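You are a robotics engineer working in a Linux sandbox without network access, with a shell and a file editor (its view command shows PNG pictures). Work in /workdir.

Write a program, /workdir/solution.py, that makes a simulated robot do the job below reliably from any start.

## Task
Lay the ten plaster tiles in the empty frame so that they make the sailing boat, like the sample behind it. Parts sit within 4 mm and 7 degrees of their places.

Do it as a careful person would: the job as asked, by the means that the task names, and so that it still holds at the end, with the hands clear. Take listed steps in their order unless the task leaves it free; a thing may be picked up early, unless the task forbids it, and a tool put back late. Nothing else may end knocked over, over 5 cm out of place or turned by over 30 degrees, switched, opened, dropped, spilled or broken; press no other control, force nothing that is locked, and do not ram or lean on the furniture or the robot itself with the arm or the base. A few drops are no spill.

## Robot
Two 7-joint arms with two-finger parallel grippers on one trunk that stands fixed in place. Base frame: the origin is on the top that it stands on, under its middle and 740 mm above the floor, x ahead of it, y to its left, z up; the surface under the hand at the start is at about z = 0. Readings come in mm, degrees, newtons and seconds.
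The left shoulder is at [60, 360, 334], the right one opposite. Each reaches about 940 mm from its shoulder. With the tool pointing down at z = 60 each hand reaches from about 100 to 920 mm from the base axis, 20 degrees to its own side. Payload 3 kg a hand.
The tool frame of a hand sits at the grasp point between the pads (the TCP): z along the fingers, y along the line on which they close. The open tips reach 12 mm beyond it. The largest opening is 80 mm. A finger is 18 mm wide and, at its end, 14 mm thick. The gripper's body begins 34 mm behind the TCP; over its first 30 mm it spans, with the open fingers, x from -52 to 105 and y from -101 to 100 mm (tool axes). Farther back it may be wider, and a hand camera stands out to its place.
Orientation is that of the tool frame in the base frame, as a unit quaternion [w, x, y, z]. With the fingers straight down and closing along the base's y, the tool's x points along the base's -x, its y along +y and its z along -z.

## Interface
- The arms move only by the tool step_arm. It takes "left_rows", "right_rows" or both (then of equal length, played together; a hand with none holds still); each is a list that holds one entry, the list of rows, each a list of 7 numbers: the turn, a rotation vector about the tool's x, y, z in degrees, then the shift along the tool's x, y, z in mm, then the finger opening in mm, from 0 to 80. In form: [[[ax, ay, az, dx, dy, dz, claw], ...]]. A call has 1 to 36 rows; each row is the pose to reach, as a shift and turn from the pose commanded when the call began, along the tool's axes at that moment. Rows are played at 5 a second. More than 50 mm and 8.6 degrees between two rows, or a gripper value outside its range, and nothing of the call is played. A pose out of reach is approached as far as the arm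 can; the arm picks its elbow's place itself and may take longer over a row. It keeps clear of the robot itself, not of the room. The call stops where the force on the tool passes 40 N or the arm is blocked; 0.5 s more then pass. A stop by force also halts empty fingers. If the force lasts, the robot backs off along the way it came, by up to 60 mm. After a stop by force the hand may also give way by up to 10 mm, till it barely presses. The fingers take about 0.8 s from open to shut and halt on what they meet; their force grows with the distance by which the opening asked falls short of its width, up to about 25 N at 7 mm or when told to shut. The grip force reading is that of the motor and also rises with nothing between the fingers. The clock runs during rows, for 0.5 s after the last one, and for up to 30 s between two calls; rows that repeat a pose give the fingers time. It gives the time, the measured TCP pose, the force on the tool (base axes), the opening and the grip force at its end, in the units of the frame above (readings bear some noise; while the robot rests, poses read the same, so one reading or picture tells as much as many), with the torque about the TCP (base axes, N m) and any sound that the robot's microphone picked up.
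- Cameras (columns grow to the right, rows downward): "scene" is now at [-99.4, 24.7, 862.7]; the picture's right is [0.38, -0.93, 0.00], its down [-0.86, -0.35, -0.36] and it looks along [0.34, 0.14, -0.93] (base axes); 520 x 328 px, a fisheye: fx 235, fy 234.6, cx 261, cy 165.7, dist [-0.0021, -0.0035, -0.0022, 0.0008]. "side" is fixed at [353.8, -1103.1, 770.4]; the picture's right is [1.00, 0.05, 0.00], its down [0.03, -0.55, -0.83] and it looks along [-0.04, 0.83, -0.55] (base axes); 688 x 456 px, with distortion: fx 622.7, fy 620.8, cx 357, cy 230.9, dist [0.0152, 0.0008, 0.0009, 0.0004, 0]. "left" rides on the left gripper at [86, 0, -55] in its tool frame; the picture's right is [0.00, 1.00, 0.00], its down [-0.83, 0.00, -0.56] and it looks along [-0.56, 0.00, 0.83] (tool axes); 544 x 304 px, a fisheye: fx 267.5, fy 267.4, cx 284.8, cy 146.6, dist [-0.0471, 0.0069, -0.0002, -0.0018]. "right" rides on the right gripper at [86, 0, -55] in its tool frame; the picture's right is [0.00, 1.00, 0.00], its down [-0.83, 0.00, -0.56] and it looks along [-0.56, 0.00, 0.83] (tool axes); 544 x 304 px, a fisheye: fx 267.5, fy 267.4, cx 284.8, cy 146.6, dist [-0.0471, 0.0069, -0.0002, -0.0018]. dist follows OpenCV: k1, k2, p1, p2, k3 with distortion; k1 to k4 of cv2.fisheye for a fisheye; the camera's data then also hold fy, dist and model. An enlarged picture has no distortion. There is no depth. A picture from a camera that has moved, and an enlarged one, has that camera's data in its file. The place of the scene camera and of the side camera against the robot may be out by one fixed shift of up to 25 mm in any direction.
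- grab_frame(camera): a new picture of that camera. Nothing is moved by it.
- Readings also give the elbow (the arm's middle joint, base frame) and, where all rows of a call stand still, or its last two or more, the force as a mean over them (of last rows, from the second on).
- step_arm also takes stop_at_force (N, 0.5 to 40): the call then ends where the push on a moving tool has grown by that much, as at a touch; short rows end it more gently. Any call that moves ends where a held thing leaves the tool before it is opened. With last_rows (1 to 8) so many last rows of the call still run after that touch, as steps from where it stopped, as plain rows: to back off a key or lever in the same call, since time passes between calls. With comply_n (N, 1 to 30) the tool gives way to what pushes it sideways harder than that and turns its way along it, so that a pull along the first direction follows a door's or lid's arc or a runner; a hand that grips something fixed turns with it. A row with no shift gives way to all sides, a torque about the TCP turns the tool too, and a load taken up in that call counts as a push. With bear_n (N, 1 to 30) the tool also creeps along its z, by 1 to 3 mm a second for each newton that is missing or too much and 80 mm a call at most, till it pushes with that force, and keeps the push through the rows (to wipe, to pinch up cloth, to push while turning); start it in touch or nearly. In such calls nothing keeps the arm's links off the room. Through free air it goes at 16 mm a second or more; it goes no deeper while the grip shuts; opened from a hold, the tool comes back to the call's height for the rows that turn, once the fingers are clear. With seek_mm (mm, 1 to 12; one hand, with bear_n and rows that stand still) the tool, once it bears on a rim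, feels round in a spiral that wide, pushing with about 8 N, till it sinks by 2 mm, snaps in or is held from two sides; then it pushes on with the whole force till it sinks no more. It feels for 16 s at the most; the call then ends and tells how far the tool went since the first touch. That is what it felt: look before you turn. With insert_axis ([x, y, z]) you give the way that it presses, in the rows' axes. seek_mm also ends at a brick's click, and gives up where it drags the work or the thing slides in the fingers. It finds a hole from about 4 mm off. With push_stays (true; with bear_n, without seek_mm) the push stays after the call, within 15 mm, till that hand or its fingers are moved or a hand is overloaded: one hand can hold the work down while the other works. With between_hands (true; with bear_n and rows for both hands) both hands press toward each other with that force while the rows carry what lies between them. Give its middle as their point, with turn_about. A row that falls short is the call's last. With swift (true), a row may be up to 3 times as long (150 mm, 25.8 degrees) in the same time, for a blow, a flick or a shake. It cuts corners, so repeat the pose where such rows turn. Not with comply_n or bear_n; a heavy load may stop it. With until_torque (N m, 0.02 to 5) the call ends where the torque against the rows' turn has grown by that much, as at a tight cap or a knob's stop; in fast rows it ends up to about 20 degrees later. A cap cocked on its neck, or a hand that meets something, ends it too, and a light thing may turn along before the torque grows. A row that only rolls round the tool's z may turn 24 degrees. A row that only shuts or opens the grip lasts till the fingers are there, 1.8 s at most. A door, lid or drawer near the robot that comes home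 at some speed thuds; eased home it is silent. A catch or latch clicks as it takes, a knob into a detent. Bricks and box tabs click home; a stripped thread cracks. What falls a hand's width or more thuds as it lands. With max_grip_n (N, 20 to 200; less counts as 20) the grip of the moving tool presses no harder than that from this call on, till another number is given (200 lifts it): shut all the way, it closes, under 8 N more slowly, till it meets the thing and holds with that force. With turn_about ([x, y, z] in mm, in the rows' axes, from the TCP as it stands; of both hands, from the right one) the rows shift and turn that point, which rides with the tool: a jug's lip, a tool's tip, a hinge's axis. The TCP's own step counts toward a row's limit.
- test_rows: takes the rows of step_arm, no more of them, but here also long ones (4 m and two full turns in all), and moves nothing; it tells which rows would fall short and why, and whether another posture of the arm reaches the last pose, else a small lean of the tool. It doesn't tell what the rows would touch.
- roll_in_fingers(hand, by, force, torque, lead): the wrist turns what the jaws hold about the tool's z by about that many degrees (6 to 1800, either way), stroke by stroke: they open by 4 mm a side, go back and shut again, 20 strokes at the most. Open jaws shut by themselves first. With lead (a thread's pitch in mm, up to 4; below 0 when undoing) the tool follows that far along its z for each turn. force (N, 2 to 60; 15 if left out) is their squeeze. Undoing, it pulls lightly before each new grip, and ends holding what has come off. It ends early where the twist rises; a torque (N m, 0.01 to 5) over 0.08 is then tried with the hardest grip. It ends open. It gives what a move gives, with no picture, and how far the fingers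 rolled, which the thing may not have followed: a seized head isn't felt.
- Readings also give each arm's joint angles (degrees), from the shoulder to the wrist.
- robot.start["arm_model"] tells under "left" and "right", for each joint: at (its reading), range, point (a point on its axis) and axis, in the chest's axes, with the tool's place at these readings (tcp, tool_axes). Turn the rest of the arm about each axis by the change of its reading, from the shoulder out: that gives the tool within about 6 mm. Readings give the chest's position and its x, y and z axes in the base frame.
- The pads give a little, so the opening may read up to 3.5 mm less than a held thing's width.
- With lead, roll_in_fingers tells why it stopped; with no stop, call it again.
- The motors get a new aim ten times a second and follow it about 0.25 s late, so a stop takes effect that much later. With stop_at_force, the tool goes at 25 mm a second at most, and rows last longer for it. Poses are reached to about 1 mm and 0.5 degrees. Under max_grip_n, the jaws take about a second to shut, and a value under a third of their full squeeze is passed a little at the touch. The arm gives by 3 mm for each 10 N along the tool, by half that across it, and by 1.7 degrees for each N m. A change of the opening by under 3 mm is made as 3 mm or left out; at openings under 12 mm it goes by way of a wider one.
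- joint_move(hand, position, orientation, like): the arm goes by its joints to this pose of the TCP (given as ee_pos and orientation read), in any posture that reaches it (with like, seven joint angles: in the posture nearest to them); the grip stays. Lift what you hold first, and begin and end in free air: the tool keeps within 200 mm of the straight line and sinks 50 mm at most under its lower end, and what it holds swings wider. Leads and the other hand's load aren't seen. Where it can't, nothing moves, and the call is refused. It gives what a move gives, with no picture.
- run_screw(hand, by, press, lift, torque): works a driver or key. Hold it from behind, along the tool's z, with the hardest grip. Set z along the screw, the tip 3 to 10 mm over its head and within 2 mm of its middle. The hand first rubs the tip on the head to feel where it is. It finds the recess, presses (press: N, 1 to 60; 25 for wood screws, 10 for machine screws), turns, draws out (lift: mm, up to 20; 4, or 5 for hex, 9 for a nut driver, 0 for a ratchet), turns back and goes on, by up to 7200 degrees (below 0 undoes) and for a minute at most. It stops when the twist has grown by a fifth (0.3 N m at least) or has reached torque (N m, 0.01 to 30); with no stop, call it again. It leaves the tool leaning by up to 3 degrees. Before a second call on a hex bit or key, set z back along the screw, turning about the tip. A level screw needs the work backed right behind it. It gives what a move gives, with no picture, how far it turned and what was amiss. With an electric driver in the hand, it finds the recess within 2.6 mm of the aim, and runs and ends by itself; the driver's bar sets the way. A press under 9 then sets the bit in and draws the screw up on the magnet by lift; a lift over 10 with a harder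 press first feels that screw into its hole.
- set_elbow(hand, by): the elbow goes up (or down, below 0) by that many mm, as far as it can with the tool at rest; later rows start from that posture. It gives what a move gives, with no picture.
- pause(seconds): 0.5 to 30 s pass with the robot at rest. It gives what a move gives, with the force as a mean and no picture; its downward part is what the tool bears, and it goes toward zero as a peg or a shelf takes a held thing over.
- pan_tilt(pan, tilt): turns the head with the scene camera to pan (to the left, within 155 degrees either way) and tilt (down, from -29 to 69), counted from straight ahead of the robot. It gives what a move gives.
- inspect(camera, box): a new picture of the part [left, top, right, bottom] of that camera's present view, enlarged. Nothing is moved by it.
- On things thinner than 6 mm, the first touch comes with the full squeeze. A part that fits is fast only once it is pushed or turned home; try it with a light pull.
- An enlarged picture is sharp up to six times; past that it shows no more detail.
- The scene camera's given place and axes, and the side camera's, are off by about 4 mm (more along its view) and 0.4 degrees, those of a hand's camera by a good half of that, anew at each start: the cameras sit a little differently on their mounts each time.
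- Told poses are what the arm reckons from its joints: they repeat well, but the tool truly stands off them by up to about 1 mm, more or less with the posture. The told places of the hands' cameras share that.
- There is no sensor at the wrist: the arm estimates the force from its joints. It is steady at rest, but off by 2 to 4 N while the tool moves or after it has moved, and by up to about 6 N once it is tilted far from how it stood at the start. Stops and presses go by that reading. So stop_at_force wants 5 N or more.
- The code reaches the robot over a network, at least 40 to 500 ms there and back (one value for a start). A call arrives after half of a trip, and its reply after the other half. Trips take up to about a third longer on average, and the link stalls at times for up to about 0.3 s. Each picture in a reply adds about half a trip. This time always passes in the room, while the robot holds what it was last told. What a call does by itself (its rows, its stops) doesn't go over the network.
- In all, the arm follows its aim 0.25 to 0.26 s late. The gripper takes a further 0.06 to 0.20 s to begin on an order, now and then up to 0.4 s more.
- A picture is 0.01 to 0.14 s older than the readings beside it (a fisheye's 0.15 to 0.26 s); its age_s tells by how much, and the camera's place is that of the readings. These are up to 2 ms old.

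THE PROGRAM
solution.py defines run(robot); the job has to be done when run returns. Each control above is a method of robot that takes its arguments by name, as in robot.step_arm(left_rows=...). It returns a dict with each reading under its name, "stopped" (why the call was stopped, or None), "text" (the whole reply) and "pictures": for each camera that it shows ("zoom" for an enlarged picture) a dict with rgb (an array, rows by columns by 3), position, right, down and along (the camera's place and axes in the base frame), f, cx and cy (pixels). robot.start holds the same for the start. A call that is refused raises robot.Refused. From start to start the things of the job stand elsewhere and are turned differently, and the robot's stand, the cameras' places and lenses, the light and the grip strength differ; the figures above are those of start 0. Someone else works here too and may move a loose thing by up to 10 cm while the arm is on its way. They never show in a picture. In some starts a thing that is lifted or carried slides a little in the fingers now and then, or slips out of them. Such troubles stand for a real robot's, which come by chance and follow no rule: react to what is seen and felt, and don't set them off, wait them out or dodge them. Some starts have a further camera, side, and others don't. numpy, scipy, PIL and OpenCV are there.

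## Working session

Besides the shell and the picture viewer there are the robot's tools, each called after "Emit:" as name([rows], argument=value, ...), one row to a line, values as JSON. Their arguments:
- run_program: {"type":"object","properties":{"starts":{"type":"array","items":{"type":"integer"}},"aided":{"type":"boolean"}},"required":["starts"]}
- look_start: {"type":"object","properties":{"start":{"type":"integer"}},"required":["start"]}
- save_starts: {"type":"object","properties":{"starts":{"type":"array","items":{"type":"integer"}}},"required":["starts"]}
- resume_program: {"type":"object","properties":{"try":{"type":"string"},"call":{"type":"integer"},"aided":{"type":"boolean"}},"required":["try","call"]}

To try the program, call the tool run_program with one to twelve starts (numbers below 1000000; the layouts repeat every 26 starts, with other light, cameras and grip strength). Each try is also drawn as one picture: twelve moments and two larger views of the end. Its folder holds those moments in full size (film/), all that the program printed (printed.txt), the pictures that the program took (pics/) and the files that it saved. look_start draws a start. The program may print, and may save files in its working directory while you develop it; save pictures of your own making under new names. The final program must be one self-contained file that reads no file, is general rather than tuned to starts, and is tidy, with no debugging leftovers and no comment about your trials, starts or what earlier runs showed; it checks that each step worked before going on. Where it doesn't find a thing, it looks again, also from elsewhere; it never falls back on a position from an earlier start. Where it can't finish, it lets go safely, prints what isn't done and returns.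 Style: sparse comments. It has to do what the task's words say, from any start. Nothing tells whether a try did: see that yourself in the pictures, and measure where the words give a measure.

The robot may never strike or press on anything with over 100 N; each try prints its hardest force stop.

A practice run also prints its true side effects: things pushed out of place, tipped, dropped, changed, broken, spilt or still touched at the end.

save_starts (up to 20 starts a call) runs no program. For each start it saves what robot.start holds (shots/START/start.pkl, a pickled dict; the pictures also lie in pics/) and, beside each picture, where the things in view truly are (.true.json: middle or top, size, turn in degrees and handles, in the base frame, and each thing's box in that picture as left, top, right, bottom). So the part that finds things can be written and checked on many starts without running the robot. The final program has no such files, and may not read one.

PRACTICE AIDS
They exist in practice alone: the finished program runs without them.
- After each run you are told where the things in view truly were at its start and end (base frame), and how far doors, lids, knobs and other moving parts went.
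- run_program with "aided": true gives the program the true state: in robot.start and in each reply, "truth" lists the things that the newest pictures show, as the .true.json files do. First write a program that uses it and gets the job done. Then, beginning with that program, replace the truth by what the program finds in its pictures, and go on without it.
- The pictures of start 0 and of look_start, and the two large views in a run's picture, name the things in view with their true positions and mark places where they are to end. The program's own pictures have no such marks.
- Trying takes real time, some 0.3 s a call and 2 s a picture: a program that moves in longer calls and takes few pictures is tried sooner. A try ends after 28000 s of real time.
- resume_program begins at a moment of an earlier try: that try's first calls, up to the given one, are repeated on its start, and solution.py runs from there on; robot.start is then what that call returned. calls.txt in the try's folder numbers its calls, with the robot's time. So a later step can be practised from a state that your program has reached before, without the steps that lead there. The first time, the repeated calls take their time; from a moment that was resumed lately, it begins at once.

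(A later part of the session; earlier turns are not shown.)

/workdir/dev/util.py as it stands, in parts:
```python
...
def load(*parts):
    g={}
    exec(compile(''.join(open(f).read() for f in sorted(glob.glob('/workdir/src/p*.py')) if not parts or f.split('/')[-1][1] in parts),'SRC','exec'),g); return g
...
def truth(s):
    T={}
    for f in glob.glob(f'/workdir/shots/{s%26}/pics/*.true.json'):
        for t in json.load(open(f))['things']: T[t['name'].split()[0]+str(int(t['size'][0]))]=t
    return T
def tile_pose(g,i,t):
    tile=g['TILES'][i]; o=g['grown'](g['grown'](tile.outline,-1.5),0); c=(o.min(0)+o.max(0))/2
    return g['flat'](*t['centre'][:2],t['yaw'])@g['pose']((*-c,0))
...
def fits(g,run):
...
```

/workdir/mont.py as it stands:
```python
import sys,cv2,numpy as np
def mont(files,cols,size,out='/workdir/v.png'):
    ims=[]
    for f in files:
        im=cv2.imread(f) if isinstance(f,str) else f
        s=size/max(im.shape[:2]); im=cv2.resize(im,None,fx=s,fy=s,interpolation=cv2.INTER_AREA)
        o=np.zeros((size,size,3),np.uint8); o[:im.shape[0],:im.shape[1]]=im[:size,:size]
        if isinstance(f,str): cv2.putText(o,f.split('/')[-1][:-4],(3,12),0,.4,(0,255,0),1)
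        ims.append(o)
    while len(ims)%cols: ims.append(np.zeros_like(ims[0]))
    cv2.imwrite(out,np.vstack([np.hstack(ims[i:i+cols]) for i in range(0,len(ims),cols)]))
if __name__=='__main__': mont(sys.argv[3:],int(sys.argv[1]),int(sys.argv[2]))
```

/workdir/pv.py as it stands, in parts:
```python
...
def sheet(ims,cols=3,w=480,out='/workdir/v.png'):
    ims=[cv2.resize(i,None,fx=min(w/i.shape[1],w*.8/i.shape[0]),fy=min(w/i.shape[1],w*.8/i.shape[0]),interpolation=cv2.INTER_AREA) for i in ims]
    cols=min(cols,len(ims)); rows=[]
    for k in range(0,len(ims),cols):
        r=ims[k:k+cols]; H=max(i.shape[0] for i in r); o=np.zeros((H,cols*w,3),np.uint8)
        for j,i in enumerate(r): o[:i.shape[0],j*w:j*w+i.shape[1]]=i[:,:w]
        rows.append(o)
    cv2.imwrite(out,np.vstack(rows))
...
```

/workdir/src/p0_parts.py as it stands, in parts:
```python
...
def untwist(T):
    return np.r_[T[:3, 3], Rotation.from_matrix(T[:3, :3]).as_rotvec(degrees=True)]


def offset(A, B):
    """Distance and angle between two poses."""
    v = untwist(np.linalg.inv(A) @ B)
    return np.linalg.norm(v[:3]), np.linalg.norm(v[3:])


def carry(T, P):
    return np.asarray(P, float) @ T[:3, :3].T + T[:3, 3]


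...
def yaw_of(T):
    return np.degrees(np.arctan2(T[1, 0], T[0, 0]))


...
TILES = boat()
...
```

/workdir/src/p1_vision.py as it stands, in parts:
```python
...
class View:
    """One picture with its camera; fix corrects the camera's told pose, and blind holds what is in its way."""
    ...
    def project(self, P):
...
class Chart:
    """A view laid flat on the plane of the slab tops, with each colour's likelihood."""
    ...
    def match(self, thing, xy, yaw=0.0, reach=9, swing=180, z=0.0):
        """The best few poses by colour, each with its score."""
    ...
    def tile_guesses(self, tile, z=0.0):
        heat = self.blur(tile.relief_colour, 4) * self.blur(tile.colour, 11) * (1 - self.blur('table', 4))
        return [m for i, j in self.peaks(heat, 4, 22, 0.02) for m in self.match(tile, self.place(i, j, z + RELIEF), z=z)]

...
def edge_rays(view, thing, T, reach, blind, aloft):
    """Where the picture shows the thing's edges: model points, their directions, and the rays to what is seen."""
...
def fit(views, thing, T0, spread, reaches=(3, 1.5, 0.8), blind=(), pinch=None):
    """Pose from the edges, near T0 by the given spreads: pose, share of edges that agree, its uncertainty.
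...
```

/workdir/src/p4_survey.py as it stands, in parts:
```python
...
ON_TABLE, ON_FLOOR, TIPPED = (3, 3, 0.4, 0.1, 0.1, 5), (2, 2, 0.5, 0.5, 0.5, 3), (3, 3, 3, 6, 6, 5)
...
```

```bash
cd /workdir; cat dev/tail.py; cat build.sh; cat t22.py; cat t20.py; cat ed.py; cat t24.py
```

```text
import time as _time, traceback as _tb
np.set_printoptions(precision=2, suppress=True, linewidth=220)
_log = None
_state = {'n': 0, 'pics': 0, 't': 0}
def note(*a):
    global _log
    if _log is None: _log = open('log.txt', 'w')
    print(f"[{_state['n']} p{_state['pics']} {_state['t']:.0f}s]", *[round(float(v), 2) if isinstance(v, (float, np.floating)) else v for v in a], file=_log, flush=True)
class _Spy:
    def __init__(s, r): s._r = r; s.start = r.start; s.Refused = r.Refused
    def __getattr__(s, name):
        def call(**k):
            _state['n'] += 1
            try: r = getattr(s._r, name)(**k)
            except s.Refused as e:
                note('REFUSED', name, e); raise
            _state['pics'] += len(r.get('pictures') or {}); _state['t'] = r.get('time', _state['t'])
            if r.get('stopped'): note('STOPPED', name, r['stopped'][:110])
            if 'sound' in r or 'thud' in r['text']: note('SOUND', r.get('sound'), r['text'][-200:])
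            if name == 'joint_move':
                d = np.abs(np.array(r[k['hand'] + '_joint angles']) - k['like']).max()
                if d > 15: note('posture off', np.array(r[k['hand'] + '_joint angles']), np.array(k['like']))
            return r
        return call
import pickle as _pk
_fits = []
_fit = fit
def fit(views, thing, T0, spread, reaches=(3, 1.5, 0.8), blind=(), pinch=None):
    r = _fit(views, thing, T0, spread, reaches, blind, pinch)
    if views[0].eye[2] < 400:
        _fits.append(dict(n=_state['n'], views=[(v.told, v.T, v.f, v.centre) for v in views], vb=[list(v.blind) for v in views], thing=TILES.index(thing) if thing in TILES else -1,
                          T0=T0, spread=spread, reaches=reaches, blind=list(blind), aloft=pinch is not None, pinch=pinch, out=r))
    return r
_run = run
def run(robot):
    try: _run(_Spy(robot))
    except Exception:
        note(_tb.format_exc()); print(_tb.format_exc()[-200:])
    _pk.dump(_fits, open('fits.pkl', 'wb'))
cd /workdir; cat src/p*.py dev/tail.py > solution.py; python -c "import ast;ast.parse(open('solution.py').read())" && wc -l solution.py
from dev.util import *
from pv import sheet
g=load(); globals().update({k:v for k,v in g.items() if not k.startswith('__')})
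ims=[]
for a in sys.argv[1:]:
  run,ns=a.split(':'); ns=ns.split(','); R=list(fits(g,run))
  for n in ns:
    n,_,th=n.partition('/')
    rs=[r for r in R if r['n']==int(n) and (th=='' or r['thing']==int(th))]
    for r in rs: print(run,n,r['thing'],round(r['out'][1],2),untwist(r['T0']).round(1),'->',untwist(r['out'][0]).round(1))
    r=max(rs,key=lambda r:r['out'][1]); T=r['out'][0]; th=r['obj']
    for v in r['get']():
      k=170/np.percentile(v.rgb,75)
      b=cv2.resize(np.uint8(np.clip(v.rgb*k,0,255))[:,:,::-1],None,fx=2,fy=2,interpolation=cv2.INTER_CUBIC)
      own=[(T,th.knob,14,24)] if r['thing']>=0 else []
      e=edge_rays(v,th,T,r['reaches'][-1],r['blind']+own+v.blind,r['aloft'])
      if e:
        X,D,rays,eyes,noise,good=e[:6]; uv=v.project(carry(T,X))
        for p,q,ok in zip(uv,v.project(eyes+rays*100),good):
            cv2.circle(b,tuple(int(round(x)) for x in (p+.5)*2-.5),2,(0,255,0),-1)
            cv2.circle(b,tuple(int(round(x)) for x in (q+.5)*2-.5),2,(0,0,255) if ok else (255,0,0),-1)
        c=(uv.min(0)+uv.max(0)); h=np.ptp(uv,axis=0).max()+60
        b=b[max(0,int(c[1]-h*.85)):int(c[1]+h*.85),max(0,int(c[0]-h)):int(c[0]+h)]
      ims.append(b)
sheet(ims,3,520)
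# offline planning harness
from dev.util import *
g=load(); g['note']=lambda *a:None; globals().update({k:v for k,v in g.items() if not k.startswith('__')})
def make(s,seed=None):
    T=truth(s); job=Job.__new__(Job)
    class A: pass
    arms=A(); arms.room=Room()
    job.arms=arms; job.table=Table(arms); job.room=arms.room; job.hand=None; job.failed=Counter()
    S=T.get('sample202',{'centre':[600,80],'yaw':-90}); tb=job.table
    tb.sample=flat(*S['centre'][:2],S['yaw']); F=T['plaque202']
    tb.frame=flat(*F['centre'][:2],S['yaw']+wrap(2*(F['yaw']-S['yaw']))/2)
    tb.loose={TILES[i]:tile_pose(g,i,T[k]) for i,k in enumerate(KEY)}
    if seed is not None:
        r=np.random.default_rng(seed)
        for t in tb.loose: tb.loose[t]=tb.loose[t]@flat(*r.normal(size=2)*1.5,r.normal()*2)
    job.room.limit=np.array([tb.sample[0,3]+150,max([510]+[P[1,3]+150 for P in tb.loose.values()])])
    return job
if __name__=='__main__':
  for s in map(int,sys.argv[1:]):
    job=make(s); tb=job.table; out=[]; t0=time.time(); n=0
    while tb.loose and n<20:
        n+=1
        for tile in [t for t in ORDER if t in tb.loose]:
            t=time.time(); way=job.plan(tile)
            P=tb.loose[tile]; d=min(np.hypot(P[0,3]-60,abs(P[1,3])-360),999)
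            if way:
                hand,grip,q,target=way; job.hand=hand
                if target[2,3]>5:
                    del tb.loose[tile]; tb.laid[tile]=tile.home
                    if grip.flaw>1.9: out.append(f"  flawed {TILES.index(tile)} {hand} {grip.yaw} {key_of(grip.T)[4]:.0f} {grip.flaw:.1f} {q.round().astype(int)} {Planner(job.room,hand).clearance(q[None])[0]:.0f}")
                else:
                    out.append(f'  relay {TILES.index(tile)} {P[:2,3].round()} d{d:.0f} {hand} yaw {grip.yaw} lean {key_of(grip.T)[4]:.0f} holds {grip.holds} dw {grip.width-grip.least:.0f} q {q.round().astype(int)} -> {target[:2,3]} {time.time()-t:.0f}s'); tb.loose[tile]=target
                break
            out.append(f'  NO PLAN {TILES.index(tile)} {P[:2,3].round()} d{d:.0f} {time.time()-t:.0f}s')
        else: break
    print(s,'left',[TILES.index(t) for t in tb.loose],'moves',n,'%.0fs'%(time.time()-t0)); print('\n'.join(dict.fromkeys(out)),flush=True)
def sub(f,*pairs):
    s=open(f).read()
    for a,b in pairs:
        assert s.count(a)==1,(f,a,s.count(a))
        s=s.replace(a,b)
    open(f,'w').write(s)
def between(f,a,b):
    s=open(f).read(); i=s.index(a); return s[i:s.index(b,i)]
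P0,P1,P2,P3,P4,P5=['src/'+n for n in ('p0_parts.py','p1_vision.py','p2_plan.py','p3_arms.py','p4_survey.py','p5_job.py')]
import glob,re,sys
for f in sorted(sum([glob.glob(f'runs/{a}*/log.txt') for a in sys.argv[1:]],[])):
    out=[]; cur=None
    for l in open(f):
        m=re.search(r'\] plan (\S+).* (left|right) (\d+) (\S+) ',l)
        if m: name=m.group(1)[:2]+m.group(1)[-1]; yaw=m.group(3)
        if '] grip ' in l: cur=[f'{name}{yaw}','']; out.append(cur)
        m=re.search(r'\] held (\S+) (\S+) \[(.*?)\]',l)
        if m and cur:
            v=[float(x) for x in m.group(3).split()]
            if float(m.group(1))<float(m.group(2)): cur[1]=cur[1] or '?'
            elif abs(v[2])>1.8 and cur[1] in('','?'): cur[1]=f'({v[2]:.0f})'
        if 'slipped out' in l and cur: cur[1]='!!'
    print(f[5:-8],' '.join(''.join(c) for c in out))
```

```bash
cd /workdir; sed -n 1,50p src/p5_job.py; cat dev/util.py; cat lg.sh; ls runs | tail -20
```

```text
# ---------------------------------------------------------------- the job

# Outer tiles first, so that each finds an open side.
ORDER = [TILES[i] for i in (0, 1, 2, 5, 6, 3, 7, 4, 9, 8)]
GRIPPED, SLID = (1.5, 3, 0.3, 0.3, 0.3, 5), (0.4, 0.7, 2.5, 0.5, 4, 1.5)


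def hover(T):
    return level(T, max(LIFT, T[2, 3] + 30 + 50 * np.sin(np.radians(tilt_of(T)))))


class Job:
    def __init__(self, robot):
        self.arms = Arms(robot)
        self.table, self.room = Table(self.arms), self.arms.room
        self.hand = self.tile = self.grip = None
        self.held = self.gripped = self.origin = self.width = None
        self.failed = Counter()

    # Choosing how to move a tile.

    def stances(self, tile, T, grips):
        """The hands and grips that can take a tile at this pose or set it down there, each with its awkwardness."""
        found = {}
        for hand, grip in product(HANDS, grips):
            planner = Planner(self.room, hand, grip.load)
            strain = planner.ease(T @ grip.T)
            if strain < np.inf:
                strain += planner.ease(hover(T) @ grip.T)
            if strain < np.inf:
                found[hand, grip] = (strain / 2 + grip.flaw + 2 * self.failed[tile, hand, grip]
                                     + max(0, 2.5 - self.crowding(tile, grip, T)))
        return found

    def crowding(self, tile, grip, T):
        """How far the fingers stay from what stands higher than their tips."""
        fingers, tips = grip.fingers(T, 2.5), T[2, 3] + SLAB
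        things = [outline_at(at, other.knob if at[2, 3] + SLAB < tips + 1 else other.outline)
                  for other, at in self.table.places().items() if other is not tile and at[2, 3] + RELIEF > tips]
        if tips < RIM:
            things.append(outline_at(self.table.frame, FRAME_OUT))
        return min((gap_between(fingers, thing) for thing in things), default=99)

    def carries(self, tile, offers, tries=8):
        """The best of the offers (awkwardness, hand, grip, target) for which there is a way."""
        found = []
        for strain, hand, grip, target in sorted(offers, key=lambda m: m[0])[:tries]:
            A, B = hover(self.table.loose[tile]) @ grip.T, hover(target) @ grip.T
import glob,json,pickle,sys,time
import numpy as np, cv2
sys.path.insert(0,'/workdir')
from mont import mont
np.set_printoptions(precision=2,suppress=True,linewidth=200)
def load(*parts):
    g={}
    exec(compile(''.join(open(f).read() for f in sorted(glob.glob('/workdir/src/p*.py')) if not parts or f.split('/')[-1][1] in parts),'SRC','exec'),g); return g
KEY=['sea85','sea95','wave45','wave44','hull108','sky56','sky88','sky73','sail60','sail47']
def truth(s):
    T={}
    for f in glob.glob(f'/workdir/shots/{s%26}/pics/*.true.json'):
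        for t in json.load(open(f))['things']: T[t['name'].split()[0]+str(int(t['size'][0]))]=t
    return T
def tile_pose(g,i,t):
    tile=g['TILES'][i]; o=g['grown'](g['grown'](tile.outline,-1.5),0); c=(o.min(0)+o.max(0))/2
    return g['flat'](*t['centre'][:2],t['yaw'])@g['pose']((*-c,0))
def draw(g,view,items,z=2):
    im=cv2.resize(np.uint8(view.rgb)[:,:,::-1],None,fx=z,fy=z,interpolation=cv2.INTER_CUBIC)
    for thing,T in items:
        for poly,h in thing.rims:
            for p in view.project(g['carry'](T,g['at_height'](g['along_outline'](poly,4,0)[0],h-.55))):
                if np.abs(p).max()<3000: cv2.circle(im,tuple(int(round(v)) for v in (p+.5)*z-.5),1,(0,255,0),-1)
    return im
def pic(g,run,n,fix=None):
    f=glob.glob(f'/workdir/runs/{run}*/pics/{n:03d}_*.png')[0] if isinstance(n,int) else n
    d=json.load(open(f[:-4]+'.json')); d['rgb']=cv2.imread(f)[:,:,::-1]
    return g['View'](d) if fix is None else g['View'](d,fix)
def fits(g,run):
    d=glob.glob(f'/workdir/runs/{run}*')[0]
    metas=[(f,json.load(open(f))) for f in sorted(glob.glob(d+'/pics/*.json')) if 'true' not in f]
    for r in pickle.load(open(d+'/fits.pkl','rb')):
        def get(r=r):
            out=[]
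            for k,(told,T,f,c) in enumerate(r['views']):
                fn=min(metas,key=lambda m:np.abs(np.array(m[1]['position'])-told[:3,3]).sum()+abs(m[1]['f']-f[0])+abs(m[1]['cx']-c[0])+np.abs(np.array(m[1]['along'])-told[:3,2]).sum()*100)[0]
                v=pic(g,run,fn[:-5]+'.png'); v.T=T; v.file=fn; v.blind=r['vb'][k] if 'vb' in r else []; out.append(v)
            return out
        r['get']=get; r['obj']=g['Frame'] if r['thing']<0 else g['TILES'][r['thing']]
        yield r
# short digest of a run's log
for d in "$@"; do echo "== $d"; grep -E 'TROUBLE|STOPPED|REFUSED|SOUND|refused|locate|again|no plan|Traceback|Error|posture off' $d/log.txt | sed 's/  */ /g' | cut -c1-${W:-190} | head -${N:-14}; done
020_start17
021_start12
022_start29
022_start30
022_start31
022_start34
022_start35
022_start39
023_start29
023_start34
023_start35
023_start39
024_start56
024_start57
024_start58
024_start59
024_start62
024_start63
024_start64
024_start66
```

```bash
cd /workdir; grep -v '  check' runs/024_start64/log.txt | cut -c1-200 | head -150
```

```text
[12 p6 11s] scene frame 0.82
[23 p9 30s] calibrated left [-0.01 -3.18  0.22 -0.08  0.02  0.06 -1.2  -1.94 -0.04] 0.44 3
[35 p12 51s] calibrated right [ 0.83  0.28 -3.85 -0.18  0.01 -0.14 -0.49 -1.8   0.1 ] 0.37 3
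[35 p12 51s] found star wave tile 0.87 [265.18 327.88]
[35 p12 51s] found small-cloud sky tile 0.86 [ 198.82 -245.95]
[35 p12 51s] found large-cloud sky tile 0.86 [485.78 422.52]
[35 p12 51s] found sun sky tile 0.85 [204.66 245.07]
[35 p12 51s] found flower sail tile 0.83 [349.   242.54]
[35 p12 51s] found shell wave tile 0.77 [ 287.51 -190.15]
[35 p12 51s] found hull tile 0.77 [ 163.29 -118.42]
[35 p12 51s] found orange-fish sea tile 0.77 [391.94 445.13]
[35 p12 51s] found white-fish sea tile 0.73 [390.68 -85.11]
[35 p12 51s] found heart sail tile 0.52 [294.8  -92.41]
[35 p12 51s] plan orange-fish sea tile left 0 0.0 [ 70.93  18.15 -71.81 161.52  54.76  21.24   6.  ] [283.31  34.18  14.  ]
[42 p13 68s] look orange-fish sea tile 0.75 [-1.74 -1.9  -0.17  0.   -0.01 -0.38]
[47 p13 75s] grip 13.3 14.77 [-0.25 -0.13  0.3   0.06 -0.1  -0.11] [0.4, 0.8, 0.7]
[48 p14 75s] gripped 1.0 [ 0.45 -0.82 -0.03  0.01 -0.1  -0.38] [0.31 0.32 0.25 0.3  0.26 0.67] 1
[52 p15 80s] held 0.53 0.52 [ 0.06  0.32 -0.28  0.01  0.5  -0.07] h0 0.53
[53 p16 80s] frame 0.99 [ 0.48 -1.23  0.41  0.06 -0.14 -0.16] [0.13 0.1  0.16 0.12 0.09 0.08]
[53 p16 80s] seats [2. 2.] [-0.8 -0.8] 3.13 0.33
[55 p17 82s] held 0.68 0.7 [-0.04 -0.04  0.02  0.17 11.92  1.78] h0 0.61
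[56 p18 82s] frame 1.0 [-0.37  0.03 -0.02 -0.02 -0.   -0.08] [0.14 0.12 0.16 0.12 0.09 0.09]
[56 p18 82s] TROUBLE the tile is not seen in the fingers
[62 p19 90s] held 0.46 0.7 [ 0.04  0.37 -1.68  0.02  0.01 -0.16] h0 0.31
[64 p19 95s] STOPPED step_arm stopped in row 10 (left hand): the force on the tool changed by as much as was asked; the commanded pose now l
[67 p19 99s] plan orange-fish sea tile left 180 0.0 [  71.37   18.2   -71.81  161.49   54.83   21.29 -174.  ] [283.11  33.16  14.24]
[71 p20 106s] look orange-fish sea tile 0.76 [-1.22 -0.99 -0.31 -0.   -0.    6.63]
[71 p20 106s] plan orange-fish sea tile left 180 0.0 [  70.83   17.19  -71.34  161.74   53.2    20.47 -166.  ] [283.11  33.16  14.24]
[74 p21 109s] look orange-fish sea tile 0.75 [-0.14  0.12 -0.27 -0.   -0.01 -0.01]
[79 p21 116s] grip 13.3 14.77 [-0.43  0.32 -0.1   0.1   0.06  0.09] [-0.2, 0.3, 0.7]
[80 p22 116s] gripped 0.92 [-0.85  0.71 -0.06 -0.03 -0.12 -0.55] [0.27 0.38 0.25 0.3  0.25 0.69] 1
[85 p23 122s] held 0.67 0.7 [-1.01 -0.43 -3.73  0.18 15.71  1.67] h0 0.46
[86 p24 122s] frame 0.95 [ 0.46 -0.35 -0.46 -0.03  0.13 -0.27] [0.29 0.07 0.15 0.13 0.11 0.1 ]
[86 p24 122s] TROUBLE the tile is not seen in the fingers
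[92 p25 131s] held 0.54 0.7 [-0.43  0.23 -1.86  0.14 15.49  1.11] h0 0.48
[94 p25 136s] STOPPED step_arm stopped in row 10 (left hand): the force on the tool changed by as much as was asked; the commanded pose now l
[97 p25 140s] plan orange-fish sea tile left 270 0.0 [ 70.82  17.16 -71.34 161.76  53.17  20.44 -76.  ] [283.36  33.01  13.91]
[100 p26 144s] look orange-fish sea tile 0.78 [ 0.36 -0.93 -0.08  0.   -0.    6.95]
[100 p26 144s] plan orange-fish sea tile left 270 0.0 [-11.44   2.86  -2.08 165.66   0.52  11.48 -32.  ] [283.36  33.01  13.91]
[104 p27 149s] look orange-fish sea tile 0.77 [-0.03  0.15 -0.15  0.   -0.    0.08]
[109 p27 156s] grip 29.9 31.15 [-0.35  0.27 -0.3  -0.13 -0.1  -0.18] [0.5, 0.4, 1.5]
[110 p28 156s] gripped 0.99 [ 0.27  0.65 -0.01  0.   -0.04 -0.15] [0.26 0.27 0.22 0.3  0.28 0.39] 1
[114 p29 162s] held 0.88 0.52 [-0.03  0.54 -0.41  0.11  0.81  0.49] h0 0.88
[115 p30 162s] frame 0.99 [-0.59  0.    0.16 -0.03 -0.07  0.13] [0.11 0.25 0.15 0.12 0.12 0.12]
[115 p30 162s] seats [2. 2.] [-0.8 -0.8] 3.13 0.33
[117 p31 164s] held 0.96 0.52 [-0.09  0.42 -0.36  0.11 -0.04 -0.02] h0 0.96
[118 p32 164s] frame 0.99 [ 0.1   0.07  0.03  0.    0.01 -0.04] [0.15 0.3  0.16 0.13 0.12 0.14]
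[119 p32 166s] down 1.64 [0.5  0.39 1.64 0.04 0.09 0.08] [0.7, 0.9, 0.0]
[120 p32 168s] seated [0.14 0.13 0.44 0.04 0.09 0.08] [1.1, 1.5, 0.4]
[125 p34 172s] frame 1.0 [ 0.18  0.33 -0.08 -0.03 -0.01  0.05] [0.08 0.05 0.08 0.09 0.08 0.05]
[125 p34 172s] plan white-fish sea tile left 21 0.0 [ 47.01  25.7    6.09 125.89  -5.51  28.66   6.  ] [366.66  27.36  14.15]
[128 p35 175s] look white-fish sea tile 0.45 [   0.35    0.33    0.      0.      0.   -178.43]
[128 p35 175s] plan white-fish sea tile right 21 0.0 [ 38.41  12.09   1.11 150.03  -0.76  17.88 -90.  ] [366.66  27.36  14.15]
[134 p36 185s] look white-fish sea tile 0.38 [  1.2    0.48  -0.23   0.02   0.   177.64]
[135 p37 185s] look white-fish sea tile 0.56 [  1.26  -0.61  -0.03   0.     0.   178.14]
[135 p37 185s] plan white-fish sea tile right 21 0.0 [ 43.13  11.99  -2.93 150.23   1.99  17.8   90.  ] [366.66  27.36  14.15]
[139 p38 193s] look white-fish sea tile 0.45 [   1.32    0.02    0.01    0.     -0.   -177.87]
[139 p38 193s] plan white-fish sea tile right 21 0.0 [ 37.69  12.15   1.72 149.93  -1.18  17.93 -90.  ] [366.66  27.36  14.15]
[143 p39 201s] look white-fish sea tile 0.38 [  1.57   0.84  -0.24   0.02   0.   177.35]
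[144 p40 201s] look white-fish sea tile 0.38 [  1.12   0.25  -0.07   0.01   0.   177.08]
[144 p40 201s] TROUBLE the white-fish sea tile is not where it was
[155 p43 218s] locate white-fish sea tile 0.67 [np.float64(0.64), np.float64(0.64), np.float64(0.64), np.float64(0.64)] [391.02 -84.13  -0.4    2.89  -2.06 -72.43] 3.32
[155 p43 218s] plan white-fish sea tile right 21 0.0 [ 42.87  11.87  -2.67 150.43   1.8   17.72  90.  ] [366.66  27.36  14.15]
[160 p44 230s] look white-fish sea tile 0.46 [ 1.    1.36 -0.07 -0.    0.    0.26]
[165 p44 237s] grip 15.2 16.77 [-0.34  0.11  0.2   0.2   0.16 -0.11] [2.8, -0.1, 0.8]
[166 p45 237s] gripped 0.93 [ 0.5   0.53  0.04  0.   -0.    0.24] [0.23 0.16 0.26 0.3  0.29 0.25] 1
[170 p46 242s] held 0.91 0.52 [ 0.2  -0.68  0.08 -0.08  0.09  0.2 ] h0 0.91
[171 p47 242s] frame 0.93 [-0.59  0.77 -0.01 -0.01  0.01  0.52] [0.24 0.11 0.19 0.13 0.11 0.11]
[171 p47 242s] seats [0. 0.] [ 0.2 -0.8] 1.13 0.33
[173 p48 244s] held 0.92 0.52 [-0.81  0.22 -0.67 -0.04  0.46  0.41] h0 0.77
[174 p49 244s] frame 0.9 [-0.16  0.02  0.19  0.01  0.03 -0.01] [0.23 0.09 0.19 0.13 0.11 0.1 ]
[175 p49 246s] down 0.94 [-0.15  0.15  0.94  0.09 -0.08  0.23] [1.3, 1.6, -0.2]
[176 p49 247s] seated [-0.08 -0.04 -0.36  0.09 -0.08  0.23] [1.4, 1.4, -0.6]
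[181 p51 251s] frame 0.98 [-0.23 -0.08 -0.38  0.08  0.02 -0.08] [0.1  0.1  0.12 0.1  0.11 0.08]
[187 p53 259s] frame 0.98 [ 0.7  -0.82  0.16 -0.04 -0.   -0.39] [0.08 0.07 0.12 0.13 0.11 0.06]
[191 p55 264s] frame 0.99 [ 0.51 -0.13 -0.09 -0.06  0.01 -0.  ] [0.07 0.06 0.1  0.1  0.12 0.05]
[191 p55 264s] plan shell wave tile left 132 0.0 [ 77.55  30.81  -9.72 116.98   9.16  32.91 -26.  ] [264.74  59.52  13.93]
[194 p56 268s] look shell wave tile 0.46 [-0.32  0.64 -0.12 -0.   -0.01 -0.18]
[199 p56 275s] grip 14.5 15.52 [ 0.09  0.22 -0.2  -0.24 -0.09 -0.08] [0.2, 0.5, 1.1]
[200 p57 275s] gripped 1.0 [-0.7   0.92 -0.03  0.   -0.01  0.85] [0.3  0.23 0.29 0.29 0.29 0.58] 1
[205 p58 283s] held 0.99 0.52 [-0.1  -0.88 -0.97 -0.04 -0.29  0.82] h0 0.99
[206 p59 283s] frame 0.88 [-0.24 -0.16  0.37  0.06  0.04 -0.19] [0.18 0.16 0.12 0.11 0.12 0.15]
[206 p59 283s] seats [2.  2.2] [-0.8 -0.6] 3.09 0.33
[208 p60 285s] held 0.99 0.52 [-0.11 -1.04 -1.09 -0.03 -0.5   0.85] h0 0.99
[209 p61 285s] frame 0.87 [ 0.07 -0.08 -0.12 -0.03  0.01  0.07] [0.23 0.18 0.13 0.11 0.13 0.18]
[210 p61 287s] down 2.07 [ 0.22  0.6   2.07  0.17  0.08 -0.03] [-0.3, 0.4, 0.0]
[211 p61 289s] seated [ 0.17 -0.19  0.97  0.06  0.12 -0.19] [0.4, 0.5, 0.3]
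[216 p63 292s] frame 1.0 [ 0.31  0.17 -0.53 -0.04 -0.07 -0.04] [0.14 0.14 0.1  0.08 0.12 0.1 ]
[216 p63 292s] plan small-cloud sky tile left 270 0.0 [ 62.78  34.84  14.59 110.58 -14.07  36.29 -52.  ] [271.21  96.32  13.59]
[219 p64 298s] look small-cloud sky tile 0.84 [-0.29  1.07  0.12 -0.01 -0.   -0.22]
[224 p64 305s] grip 29.7 30.85 [ 0.83 -0.23 -0.5  -0.07 -0.15  0.05] [-0.2, -0.4, 0.8]
[225 p65 305s] gripped 0.96 [0.38 0.8  0.07 0.01 0.07 0.05] [0.29 0.37 0.27 0.3  0.28 0.48] 1
[229 p66 310s] held 0.97 0.52 [ 0.05  0.13  0.47 -0.04 -0.13 -0.08] h0 0.97
[230 p67 310s] frame 0.91 [-0.48 -0.14  0.43  0.06 -0.05  0.16] [0.1  0.13 0.19 0.12 0.12 0.08]
[230 p67 310s] seats [2.  1.6] [-0.8 -0.2] 3.13 0.33
[232 p68 312s] held 0.97 0.52 [ 0.04  0.16  0.53 -0.06 -0.22  0.06] h0 0.97
[233 p69 312s] frame 0.82 [-0.22  0.05 -0.06 -0.04  0.03 -0.02] [0.13 0.15 0.19 0.12 0.12 0.1 ]
[234 p69 314s] down 1.44 [ 0.4   0.77  1.44 -0.11  0.16  0.2 ] [-0.3, 0.6, 0.7]
[235 p69 316s] seated [ 0.75  0.58  0.74 -0.11  0.16  0.2 ] [0.1, 0.6, 1.9]
[240 p71 320s] frame 0.97 [ 0.11  0.21  0.07  0.06 -0.03  0.01] [0.11 0.14 0.16 0.11 0.12 0.09]
[240 p71 320s] plan large-cloud sky tile left 180 0.0 [-39.62  13.92  27.46 149.57 -19.83  19.08 -56.  ] [289.98 130.09  14.04]
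[247 p72 334s] look large-cloud sky tile 0.8 [-3.28  1.    0.04 -0.   -0.01 -0.11]
[252 p72 341s] grip 19.3 20.6 [ 0.36  0.26 -0.6   0.02  0.26 -0.32] [0.2, 1.7, 1.4]
[253 p73 341s] gripped 1.0 [-0.87  0.93  0.04 -0.03 -0.08  0.22] [0.23 0.24 0.27 0.29 0.28 0.41] 1
[257 p74 346s] held 0.94 0.7 [-0.03 -0.31 -2.28  0.01 -0.07  0.14] h0 0.94
[258 p75 346s] frame 0.95 [-0.04 -0.16 -0.09 -0.04  0.08  0.2 ] [0.43 0.07 0.2  0.13 0.12 0.12]
[258 p75 346s] seats [0. 0.] [-0.8  0.8] 1.13 0.33
[260 p76 348s] held 0.98 0.7 [-0.17 -0.47 -2.22 -0.04 -0.11  0.39] h0 0.98
[261 p77 348s] frame 0.95 [-0.34 -0.18  0.02  0.01 -0.02  0.06] [0.54 0.09 0.22 0.13 0.13 0.14]
[262 p77 350s] down 1.52 [0.52 0.32 1.52 0.09 0.01 0.27] [0.5, 0.4, -0.4]
[263 p77 352s] seated [ 0.95 -0.11  1.12  0.1  -0.1   0.27] [3.6, 0.3, 0.3]
[268 p79 356s] frame 0.99 [ 0.29  0.08  0.18 -0.12 -0.01 -0.24] [0.09 0.09 0.13 0.11 0.09 0.07]
[268 p79 356s] plan star wave tile right 108 0.0 [ 45.81  55.98  36.54  82.04 -37.36  54.4  -52.  ] [393.99  52.92  14.31]
[274 p80 369s] look star wave tile 0.7 [-0.23 -0.75 -0.    0.    0.   -0.22]
[279 p80 376s] grip 17.2 18.45 [ 0.46 -0.04 -0.2  -0.11  0.04  0.32] [1.1, 2.2, -0.4]
[280 p81 376s] gripped 0.96 [ 0.18 -1.51 -0.01 -0.01 -0.03 -0.  ] [0.29 0.18 0.29 0.3  0.29 0.59] 1
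[286 p82 383s] held 0.93 0.7 [ 0.17  0.26 -2.02  0.04  0.03 -0.64] h0 0.87
[287 p83 383s] frame 0.65 [-0.34  1.1  -0.04  0.14 -0.02  0.3 ] [0.08 0.43 0.32 0.14 0.14 0.12]
[287 p83 383s] frame again 0.65 0.77 [ -0.17 -19.06  -0.28   0.14  -0.03   0.39]
[290 p84 386s] held 0.9 0.7 [-0.45 -2.34 -2.66 -0.4   1.31 -1.44] h0 0.79
[291 p85 386s] frame 0.44 [-0.27 -0.17 -0.17  0.01 -0.06 -0.04] [0.08 0.46 0.32 0.14 0.13 0.12]
[291 p85 386s] frame again 0.44 0.65 [-0.26 17.67 -0.2   0.01 -0.05 -0.06]
[294 p86 390s] held 0.93 0.7 [-0.3   0.34 -1.52 -0.    0.23 -0.72] h0 0.87
[295 p87 390s] frame 0.62 [ 0.19 -0.01 -0.16  0.   -0.08  0.  ] [0.08 0.26 0.32 0.14 0.13 0.1 ]
[295 p87 390s] frame again 0.62 0.74 [  0.2  -17.82  -0.13  -0.    -0.07   0.04]
[295 p87 390s] TROUBLE the frame is not seen steadily
[302 p88 399s] held 0.94 0.7 [-0.78  0.41 -2.24  0.11 -0.79 -0.18] h0 0.64
[304 p88 403s] STOPPED step_arm stopped in row 10 (right hand): the force on the tool changed by as much as was asked; the commanded pose now 
[315 p92 415s] scene frame 0.75
[315 p92 415s] plan star wave tile right 108 0.0 [ 46.02  55.67  36.06  82.3  -36.87  54.13 -52.  ] [393.09  54.41  14.  ]
[319 p93 421s] look star wave tile 0.7 [ 0.75  0.24 -0.02 -0.    0.   -0.37]
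[324 p93 428s] grip 17.2 18.45 [ 0.42 -0.48  0.2  -0.14 -0.07  0.18] [1.8, 0.9, 1.0]
[325 p94 428s] gripped 0.96 [ 0.29 -1.57 -0.   -0.01 -0.02 -0.16] [0.29 0.18 0.29 0.3  0.29 0.59] 1
[331 p95 435s] held 0.88 0.52 [-0.72  0.84  0.63  0.04 -2.05  0.71] h0 0.85
[332 p96 435s] frame 0.71 [ 0.7   0.51 -0.23 -0.01 -0.08  0.08] [0.08 0.21 0.26 0.13 0.13 0.09]
[332 p96 435s] frame again 0.71 0.77 [  0.71 -20.31  -0.05  -0.    -0.06   0.1 ]
[335 p97 439s] held 0.88 0.52 [-0.19  0.75  0.77  0.04 -1.79  0.57] h0 0.85
[336 p98 439s] frame 0.59 [ 0.01 -2.23 -0.08  0.04 -0.09  0.04] [0.08 0.19 0.3  0.13 0.13 0.11]
[336 p98 439s] frame again 0.59 0.63 [ 0.02 17.97 -0.18 -0.01 -0.06 -0.06]
[336 p98 439s] seats [-2.  1.] [ 0.8 -1.6] 3.04 0.33
[338 p99 442s] held 0.93 0.52 [-0.   -0.18  0.66  0.06 -0.23 -0.52] h0 0.93
[339 p100 442s] frame 0.52 [ 0.04 -0.76  0.32  0.    0.03 -0.05] [0.09 0.21 0.36 0.14 0.14 0.1 ]
[339 p100 442s] frame again 0.52 0.63 [ 0.1  19.83  0.18 -0.04  0.05 -0.12]
[340 p100 445s] TROUBLE the frame has moved
[346 p101 451s] held 0.96 0.52 [-0.02 -0.31 -0.12 -0.02 -0.04 -0.34] h0 0.96
[359 p105 467s] scene frame 0.75
[359 p105 467s] plan star wave tile right 108 0.0 [ 46.51  55.53  35.42  82.11 -36.2   54.   -52.  ] [393.89  54.83  14.  ]
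[363 p106 474s] look star wave tile 0.71 [-0.05 -0.54 -0.01 -0.    0.    0.62]
[368 p106 481s] grip 17.2 18.45 [-0.48  0.1  -0.1  -0.14 -0.07 -0.04] [1.4, 2.8, 0.2]
[369 p107 481s] gripped 0.96 [ 0.86 -1.39 -0.01 -0.01 -0.07 -0.51] [0.3  0.19 0.29 0.3  0.29 0.64] 1
```

```bash
cd /workdir; python t22.py 024_start64:52,55,85,287/-1,295/-1 2>&1 | tail -5 | cut -c1-150; cat pv.py | head -30
```

```text
024_start64 295 -1 0.4 [346.7  77.9   0.    0.    0.   -4.6] -> [346.8  78.3   0.2  -0.   -0.   -5.2]
024_start64 295 -1 0.47 [345.5  61.9   0.    0.    0.   -4.6] -> [345.3  58.    1.1   0.1  -0.1  -4.1]
024_start64 295 -1 0.18 [348.   93.8   0.    0.    0.   -4.6] -> [346.4  91.5   2.3   0.2   0.   -5.3]
024_start64 295 -1 0.72 [330.   77.1   0.    0.    0.   -4.1] -> [330.7  78.1   0.5   0.1  -0.6  -4.2]
024_start64 295 -1 0.74 [329.3  59.3   0.    0.    0.   -4.1] -> [329.   59.4  -0.1  -0.   -0.1  -4.1]
import sys,glob,cv2,numpy as np
def sheet(ims,cols=3,w=480,out='/workdir/v.png'):
    ims=[cv2.resize(i,None,fx=min(w/i.shape[1],w*.8/i.shape[0]),fy=min(w/i.shape[1],w*.8/i.shape[0]),interpolation=cv2.INTER_AREA) for i in ims]
    cols=min(cols,len(ims)); rows=[]
    for k in range(0,len(ims),cols):
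        r=ims[k:k+cols]; H=max(i.shape[0] for i in r); o=np.zeros((H,cols*w,3),np.uint8)
        for j,i in enumerate(r): o[:i.shape[0],j*w:j*w+i.shape[1]]=i[:,:w]
        rows.append(o)
    cv2.imwrite(out,np.vstack(rows))
if __name__=='__main__':
    ims=[]
    for a in sys.argv[1:]:
        run,ns=a.split(':')
        for n in ns.split(','):
            im=cv2.imread(glob.glob(f'/workdir/runs/{run}/pics/{int(n):03d}_*.png')[0]); cv2.putText(im,n,(3,18),0,.7,(0,255,0),2); ims.append(im)
    sheet(ims)
```

View /workdir/v.png

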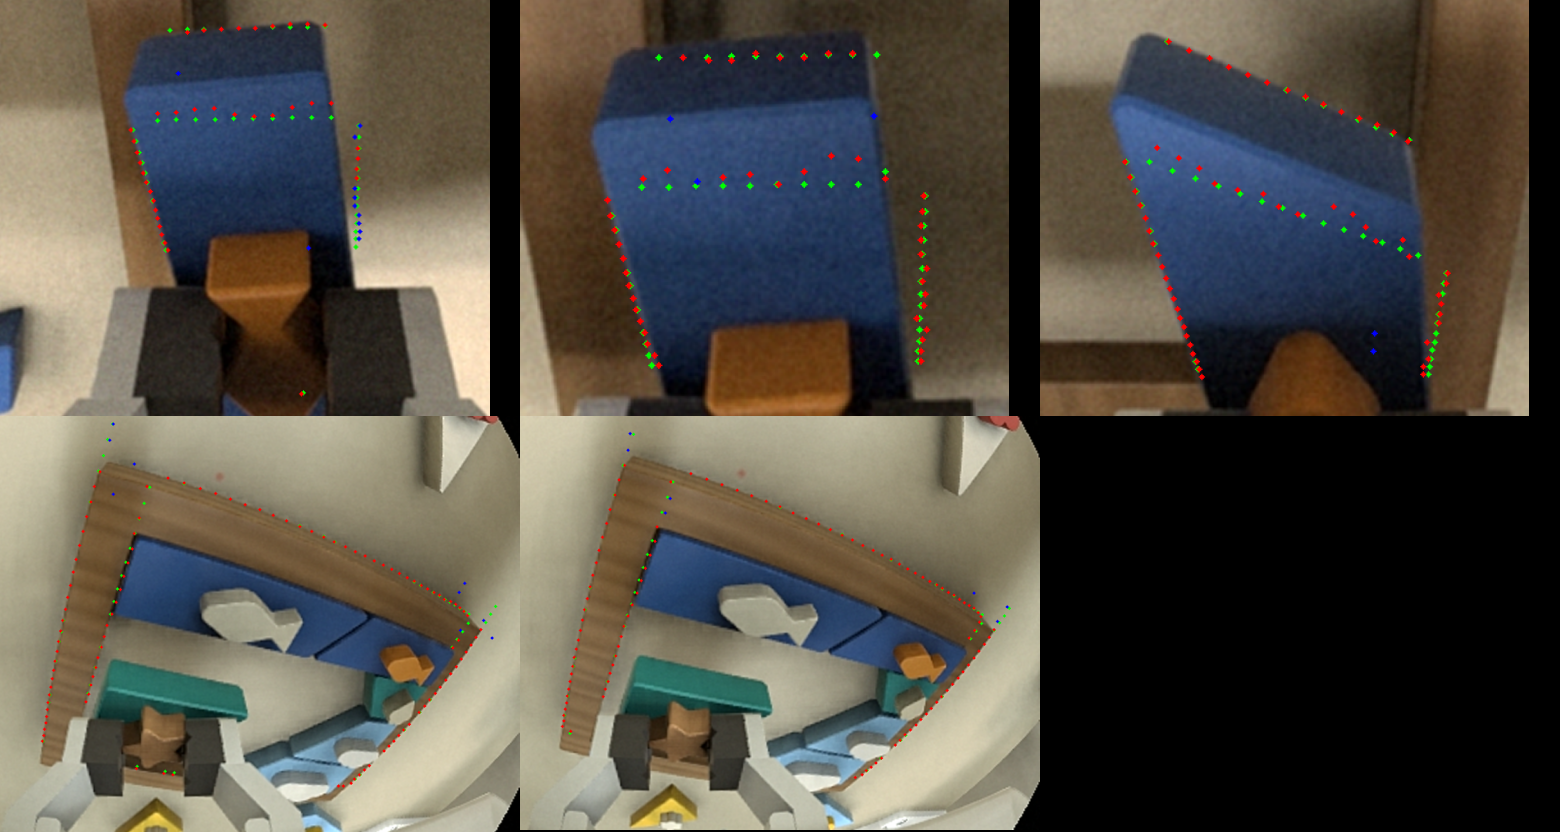

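```bash
cd /workdir; cat > t25.py <<'E'
# overlay of the k-th fit of a call: RUN:call/thing/k
from dev.util import *
from pv import sheet
g=load(); globals().update({k:v for k,v in g.items() if not k.startswith('__')})
ims=[]
for a in sys.argv[1:]:
  run,ns=a.split(':'); R=list(fits(g,run))
  for n in ns.split(','):
    n,th,k=map(int,n.split('/'))
    r=[r for r in R if r['n']==n and r['thing']==th][k]; th=r['obj']; V=r['get']()
    T,share,_=fit(V,th,r['T0'],r['spread'],r['reaches'],r['blind'],r['pinch']); print(n,r['out'][1],share,untwist(T))
    for v in V:
      k=170/np.percentile(v.rgb,75)
      b=cv2.resize(np.uint8(np.clip(v.rgb*k,0,255))[:,:,::-1],None,fx=2,fy=2,interpolation=cv2.INTER_CUBIC)
      own=[(T,th.knob,14,24)] if r['thing']>=0 else []
      e=edge_rays(v,th,T,r['reaches'][-1],r['blind']+own+v.blind,r['aloft'])
      if e:
        X,D,rays,eyes,noise,good=e[:6]; uv=v.project(carry(T,X))
        for p,q,ok in zip(uv,v.project(eyes+rays*100),good):
            cv2.circle(b,tuple(int(round(x)) for x in (p+.5)*2-.5),2,(0,255,0),-1)
            cv2.circle(b,tuple(int(round(x)) for x in (q+.5)*2-.5),2,(0,0,255) if ok else (255,0,0),-1)
        c=(uv.min(0)+uv.max(0)); h=np.ptp(uv,axis=0).max()+60
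        b=b[max(0,int(c[1]-h*.85)):int(c[1]+h*.85),max(0,int(c[0]-h)):int(c[0]+h)]
      ims.append(b)
sheet(ims,2,760)
E
python t25.py 024_start64:295/-1/0
```

```text
295 0.625 0.625 [330.23  77.12  -0.16  -0.    -0.08  -4.13]
```

View /workdir/v.png

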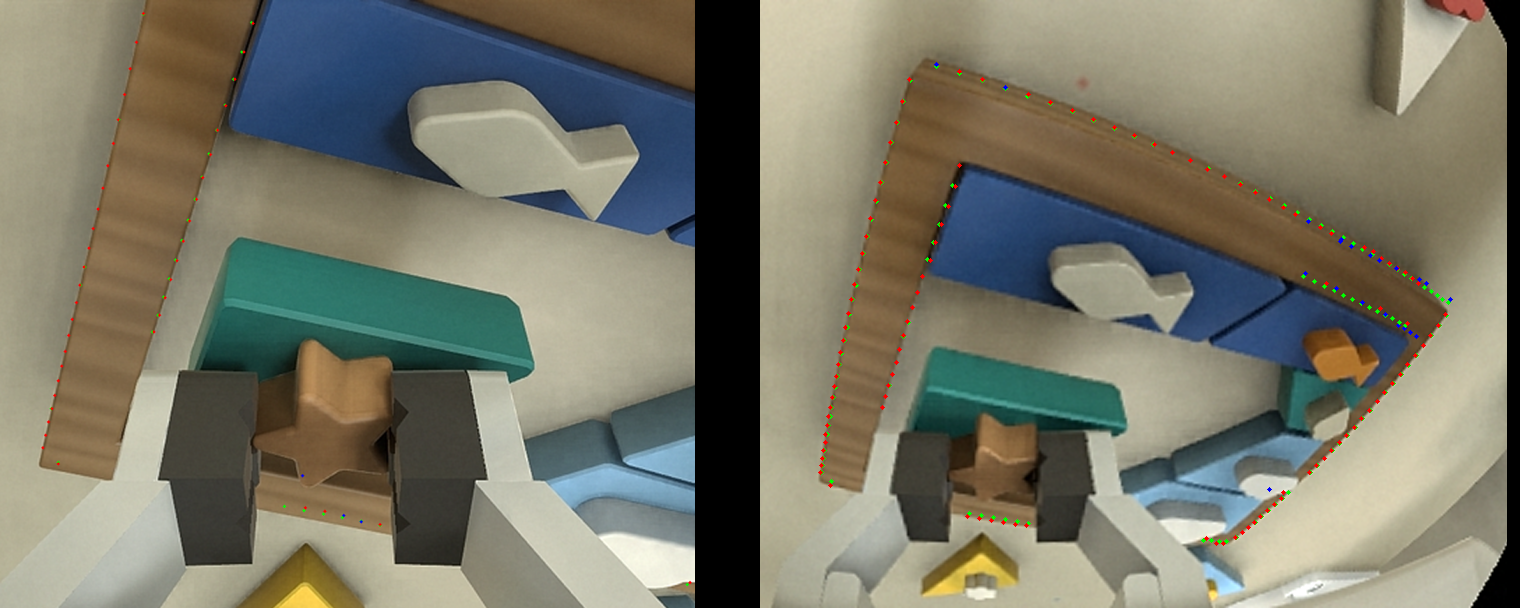

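```bash
cd /workdir; cp -r src src_bak_024; cat > t26.py <<'E'
# look_at replay: right against wrong guesses
from dev.util import *
import os
g=load(); g['note']=lambda *a:None; globals().update({k:v for k,v in g.items() if not k.startswith('__')})
cache='/workdir/looks.pkl'
if not os.path.exists(cache):
    L=[]
    for d in sorted(glob.glob('runs/02[234]_*')):
        run=d[5:]; s=int(run.split('start')[1]); TR=truth(s); done=set()
        for r in fits(g,run):
            i=r['thing']
            if i<0 or len(r['views'])!=1 or tuple(r['spread'])!=ON_TABLE or tuple(r['reaches'])!=(3,1.5,0.8): continue
            if (i,r['n']) in done or sum(1 for k in done if k[0]==i)>=3: continue
            Tt=tile_pose(g,i,TR[KEY[i]])
            if offset(Tt,r['T0'])[0]>9: continue
            done.add((i,r['n'])); v=r['get']()[0]; tile=TILES[i]
            ch=Chart(v,Tt[:2,3]-170,Tt[:2,3]+170,1.0,r['blind'])
            G=ch.match(tile,Tt[:2,3],yaw_of(Tt),12,20)+ch.tile_guesses(tile)
            v.rgb=np.uint8(v.rgb)
            L.append((run,r['n'],i,v,r['blind'],Tt,G))
    pickle.dump([(a,b,c,v.__dict__,e,f,h) for a,b,c,v,e,f,h in L],open(cache,'wb'))
out=[]
for run,n,i,vd,blind,Tt,G in pickle.load(open(cache,'rb')):
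    v=View.__new__(View); v.__dict__=dict(vd); v.rgb=np.float32(v.rgb); tile=TILES[i]; right=(0,0,0,np.zeros(6)); wrong=(0,0,0,0)
    for sc,T in sorted(G,key=lambda m:-m[0])[:6]:
        if sc<0.02: continue
        T,share,_=fit([v],tile,T,ON_TABLE,(3,1.5,0.8),blind); q=sc**.5*share
        if offset(Tt,T)[1]<15 and offset(Tt,T)[0]<6: right=max(right,(q,sc,share,untwist(np.linalg.inv(Tt)@T)),key=lambda m:m[0])
        else: wrong=max(wrong,(q,sc,share,offset(Tt,T)[1]))
    out.append((right[0]-wrong[0],run,n,i,right,wrong))
out.sort(key=lambda m:m[0])
for m,run,n,i,r,w in out[:int(sys.argv[1]) if sys.argv[1:] else 10]: print(run,n,i,np.array(r[:3]),np.array(w),r[3][[0,1,2,5]])
Q=np.array([o[4][:3] for o in out]); E=np.array([o[4][3] for o in out if o[4][0]>0])
print(len(out),'right q pct',np.percentile(Q[:,0],[1,5,25,50]),'share',np.percentile(Q[:,2],[1,5,25,50]),'wrong',np.percentile([o[5][0] for o in out],[50,90,99]),'err rms',np.sqrt((E**2).mean(0)), 'mean z',E[:,2].mean())
E
time python t26.py 12
```

```text
024_start58 59 0 [0 0 0] [0.8  0.74 0.93 6.82] [0. 0. 0. 0.]
024_start57 101 1 [0.27 0.66 0.33] [  0.45   0.51   0.64 178.14] [ 0.75  0.75 -0.01 -0.9 ]
022_start31 95 1 [0.33 0.73 0.38] [  0.47   0.52   0.65 178.25] [ 0.56  0.8  -0.04 -0.88]
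022_start31 109 1 [0.32 0.69 0.39] [  0.46   0.51   0.64 178.29] [ 0.58  0.74 -0.04 -0.99]
024_start57 104 1 [0.35 0.68 0.42] [  0.45   0.5    0.64 178.05] [-1.07  0.81 -0.02 -1.02]
024_start64 128 1 [0.37 0.67 0.45] [  0.47   0.48   0.67 177.78] [ 1.78  0.52 -0.06 -0.35]
022_start31 96 1 [0.42 0.7  0.5 ] [  0.47   0.51   0.65 178.36] [-1.33  0.5  -0.01 -1.31]
024_start64 134 1 [0.39 0.62 0.49] [  0.35   0.44   0.53 177.33] [-0.48  0.32 -0.24 -0.13]
024_start58 88 1 [0.45 0.6  0.58] [  0.42   0.47   0.61 177.71] [ 2.2   0.73 -0.15 -0.26]
024_start57 128 1 [0.53 0.64 0.66] [  0.48   0.49   0.69 178.32] [-1.32  3.33 -0.01  0.36]
024_start62 66 1 [0.36 0.59 0.46] [  0.29   0.37   0.49 177.79] [ 0.84 -0.35 -0.08 -0.41]
023_start29 67 1 [0.43 0.57 0.57] [  0.36   0.46   0.53 177.71] [ 0.12 -0.21 -0.01 -1.12]
163 right q pct [0.25 0.33 0.47 0.64] share [0.36 0.5  0.76 0.89] wrong [0.2  0.4  0.49] err rms [1.16 0.97 0.15 0.   0.01 0.92] mean z 0.008006009740636564
real	0m31.279s
user	0m29.536s
sys	0m0.604s
```

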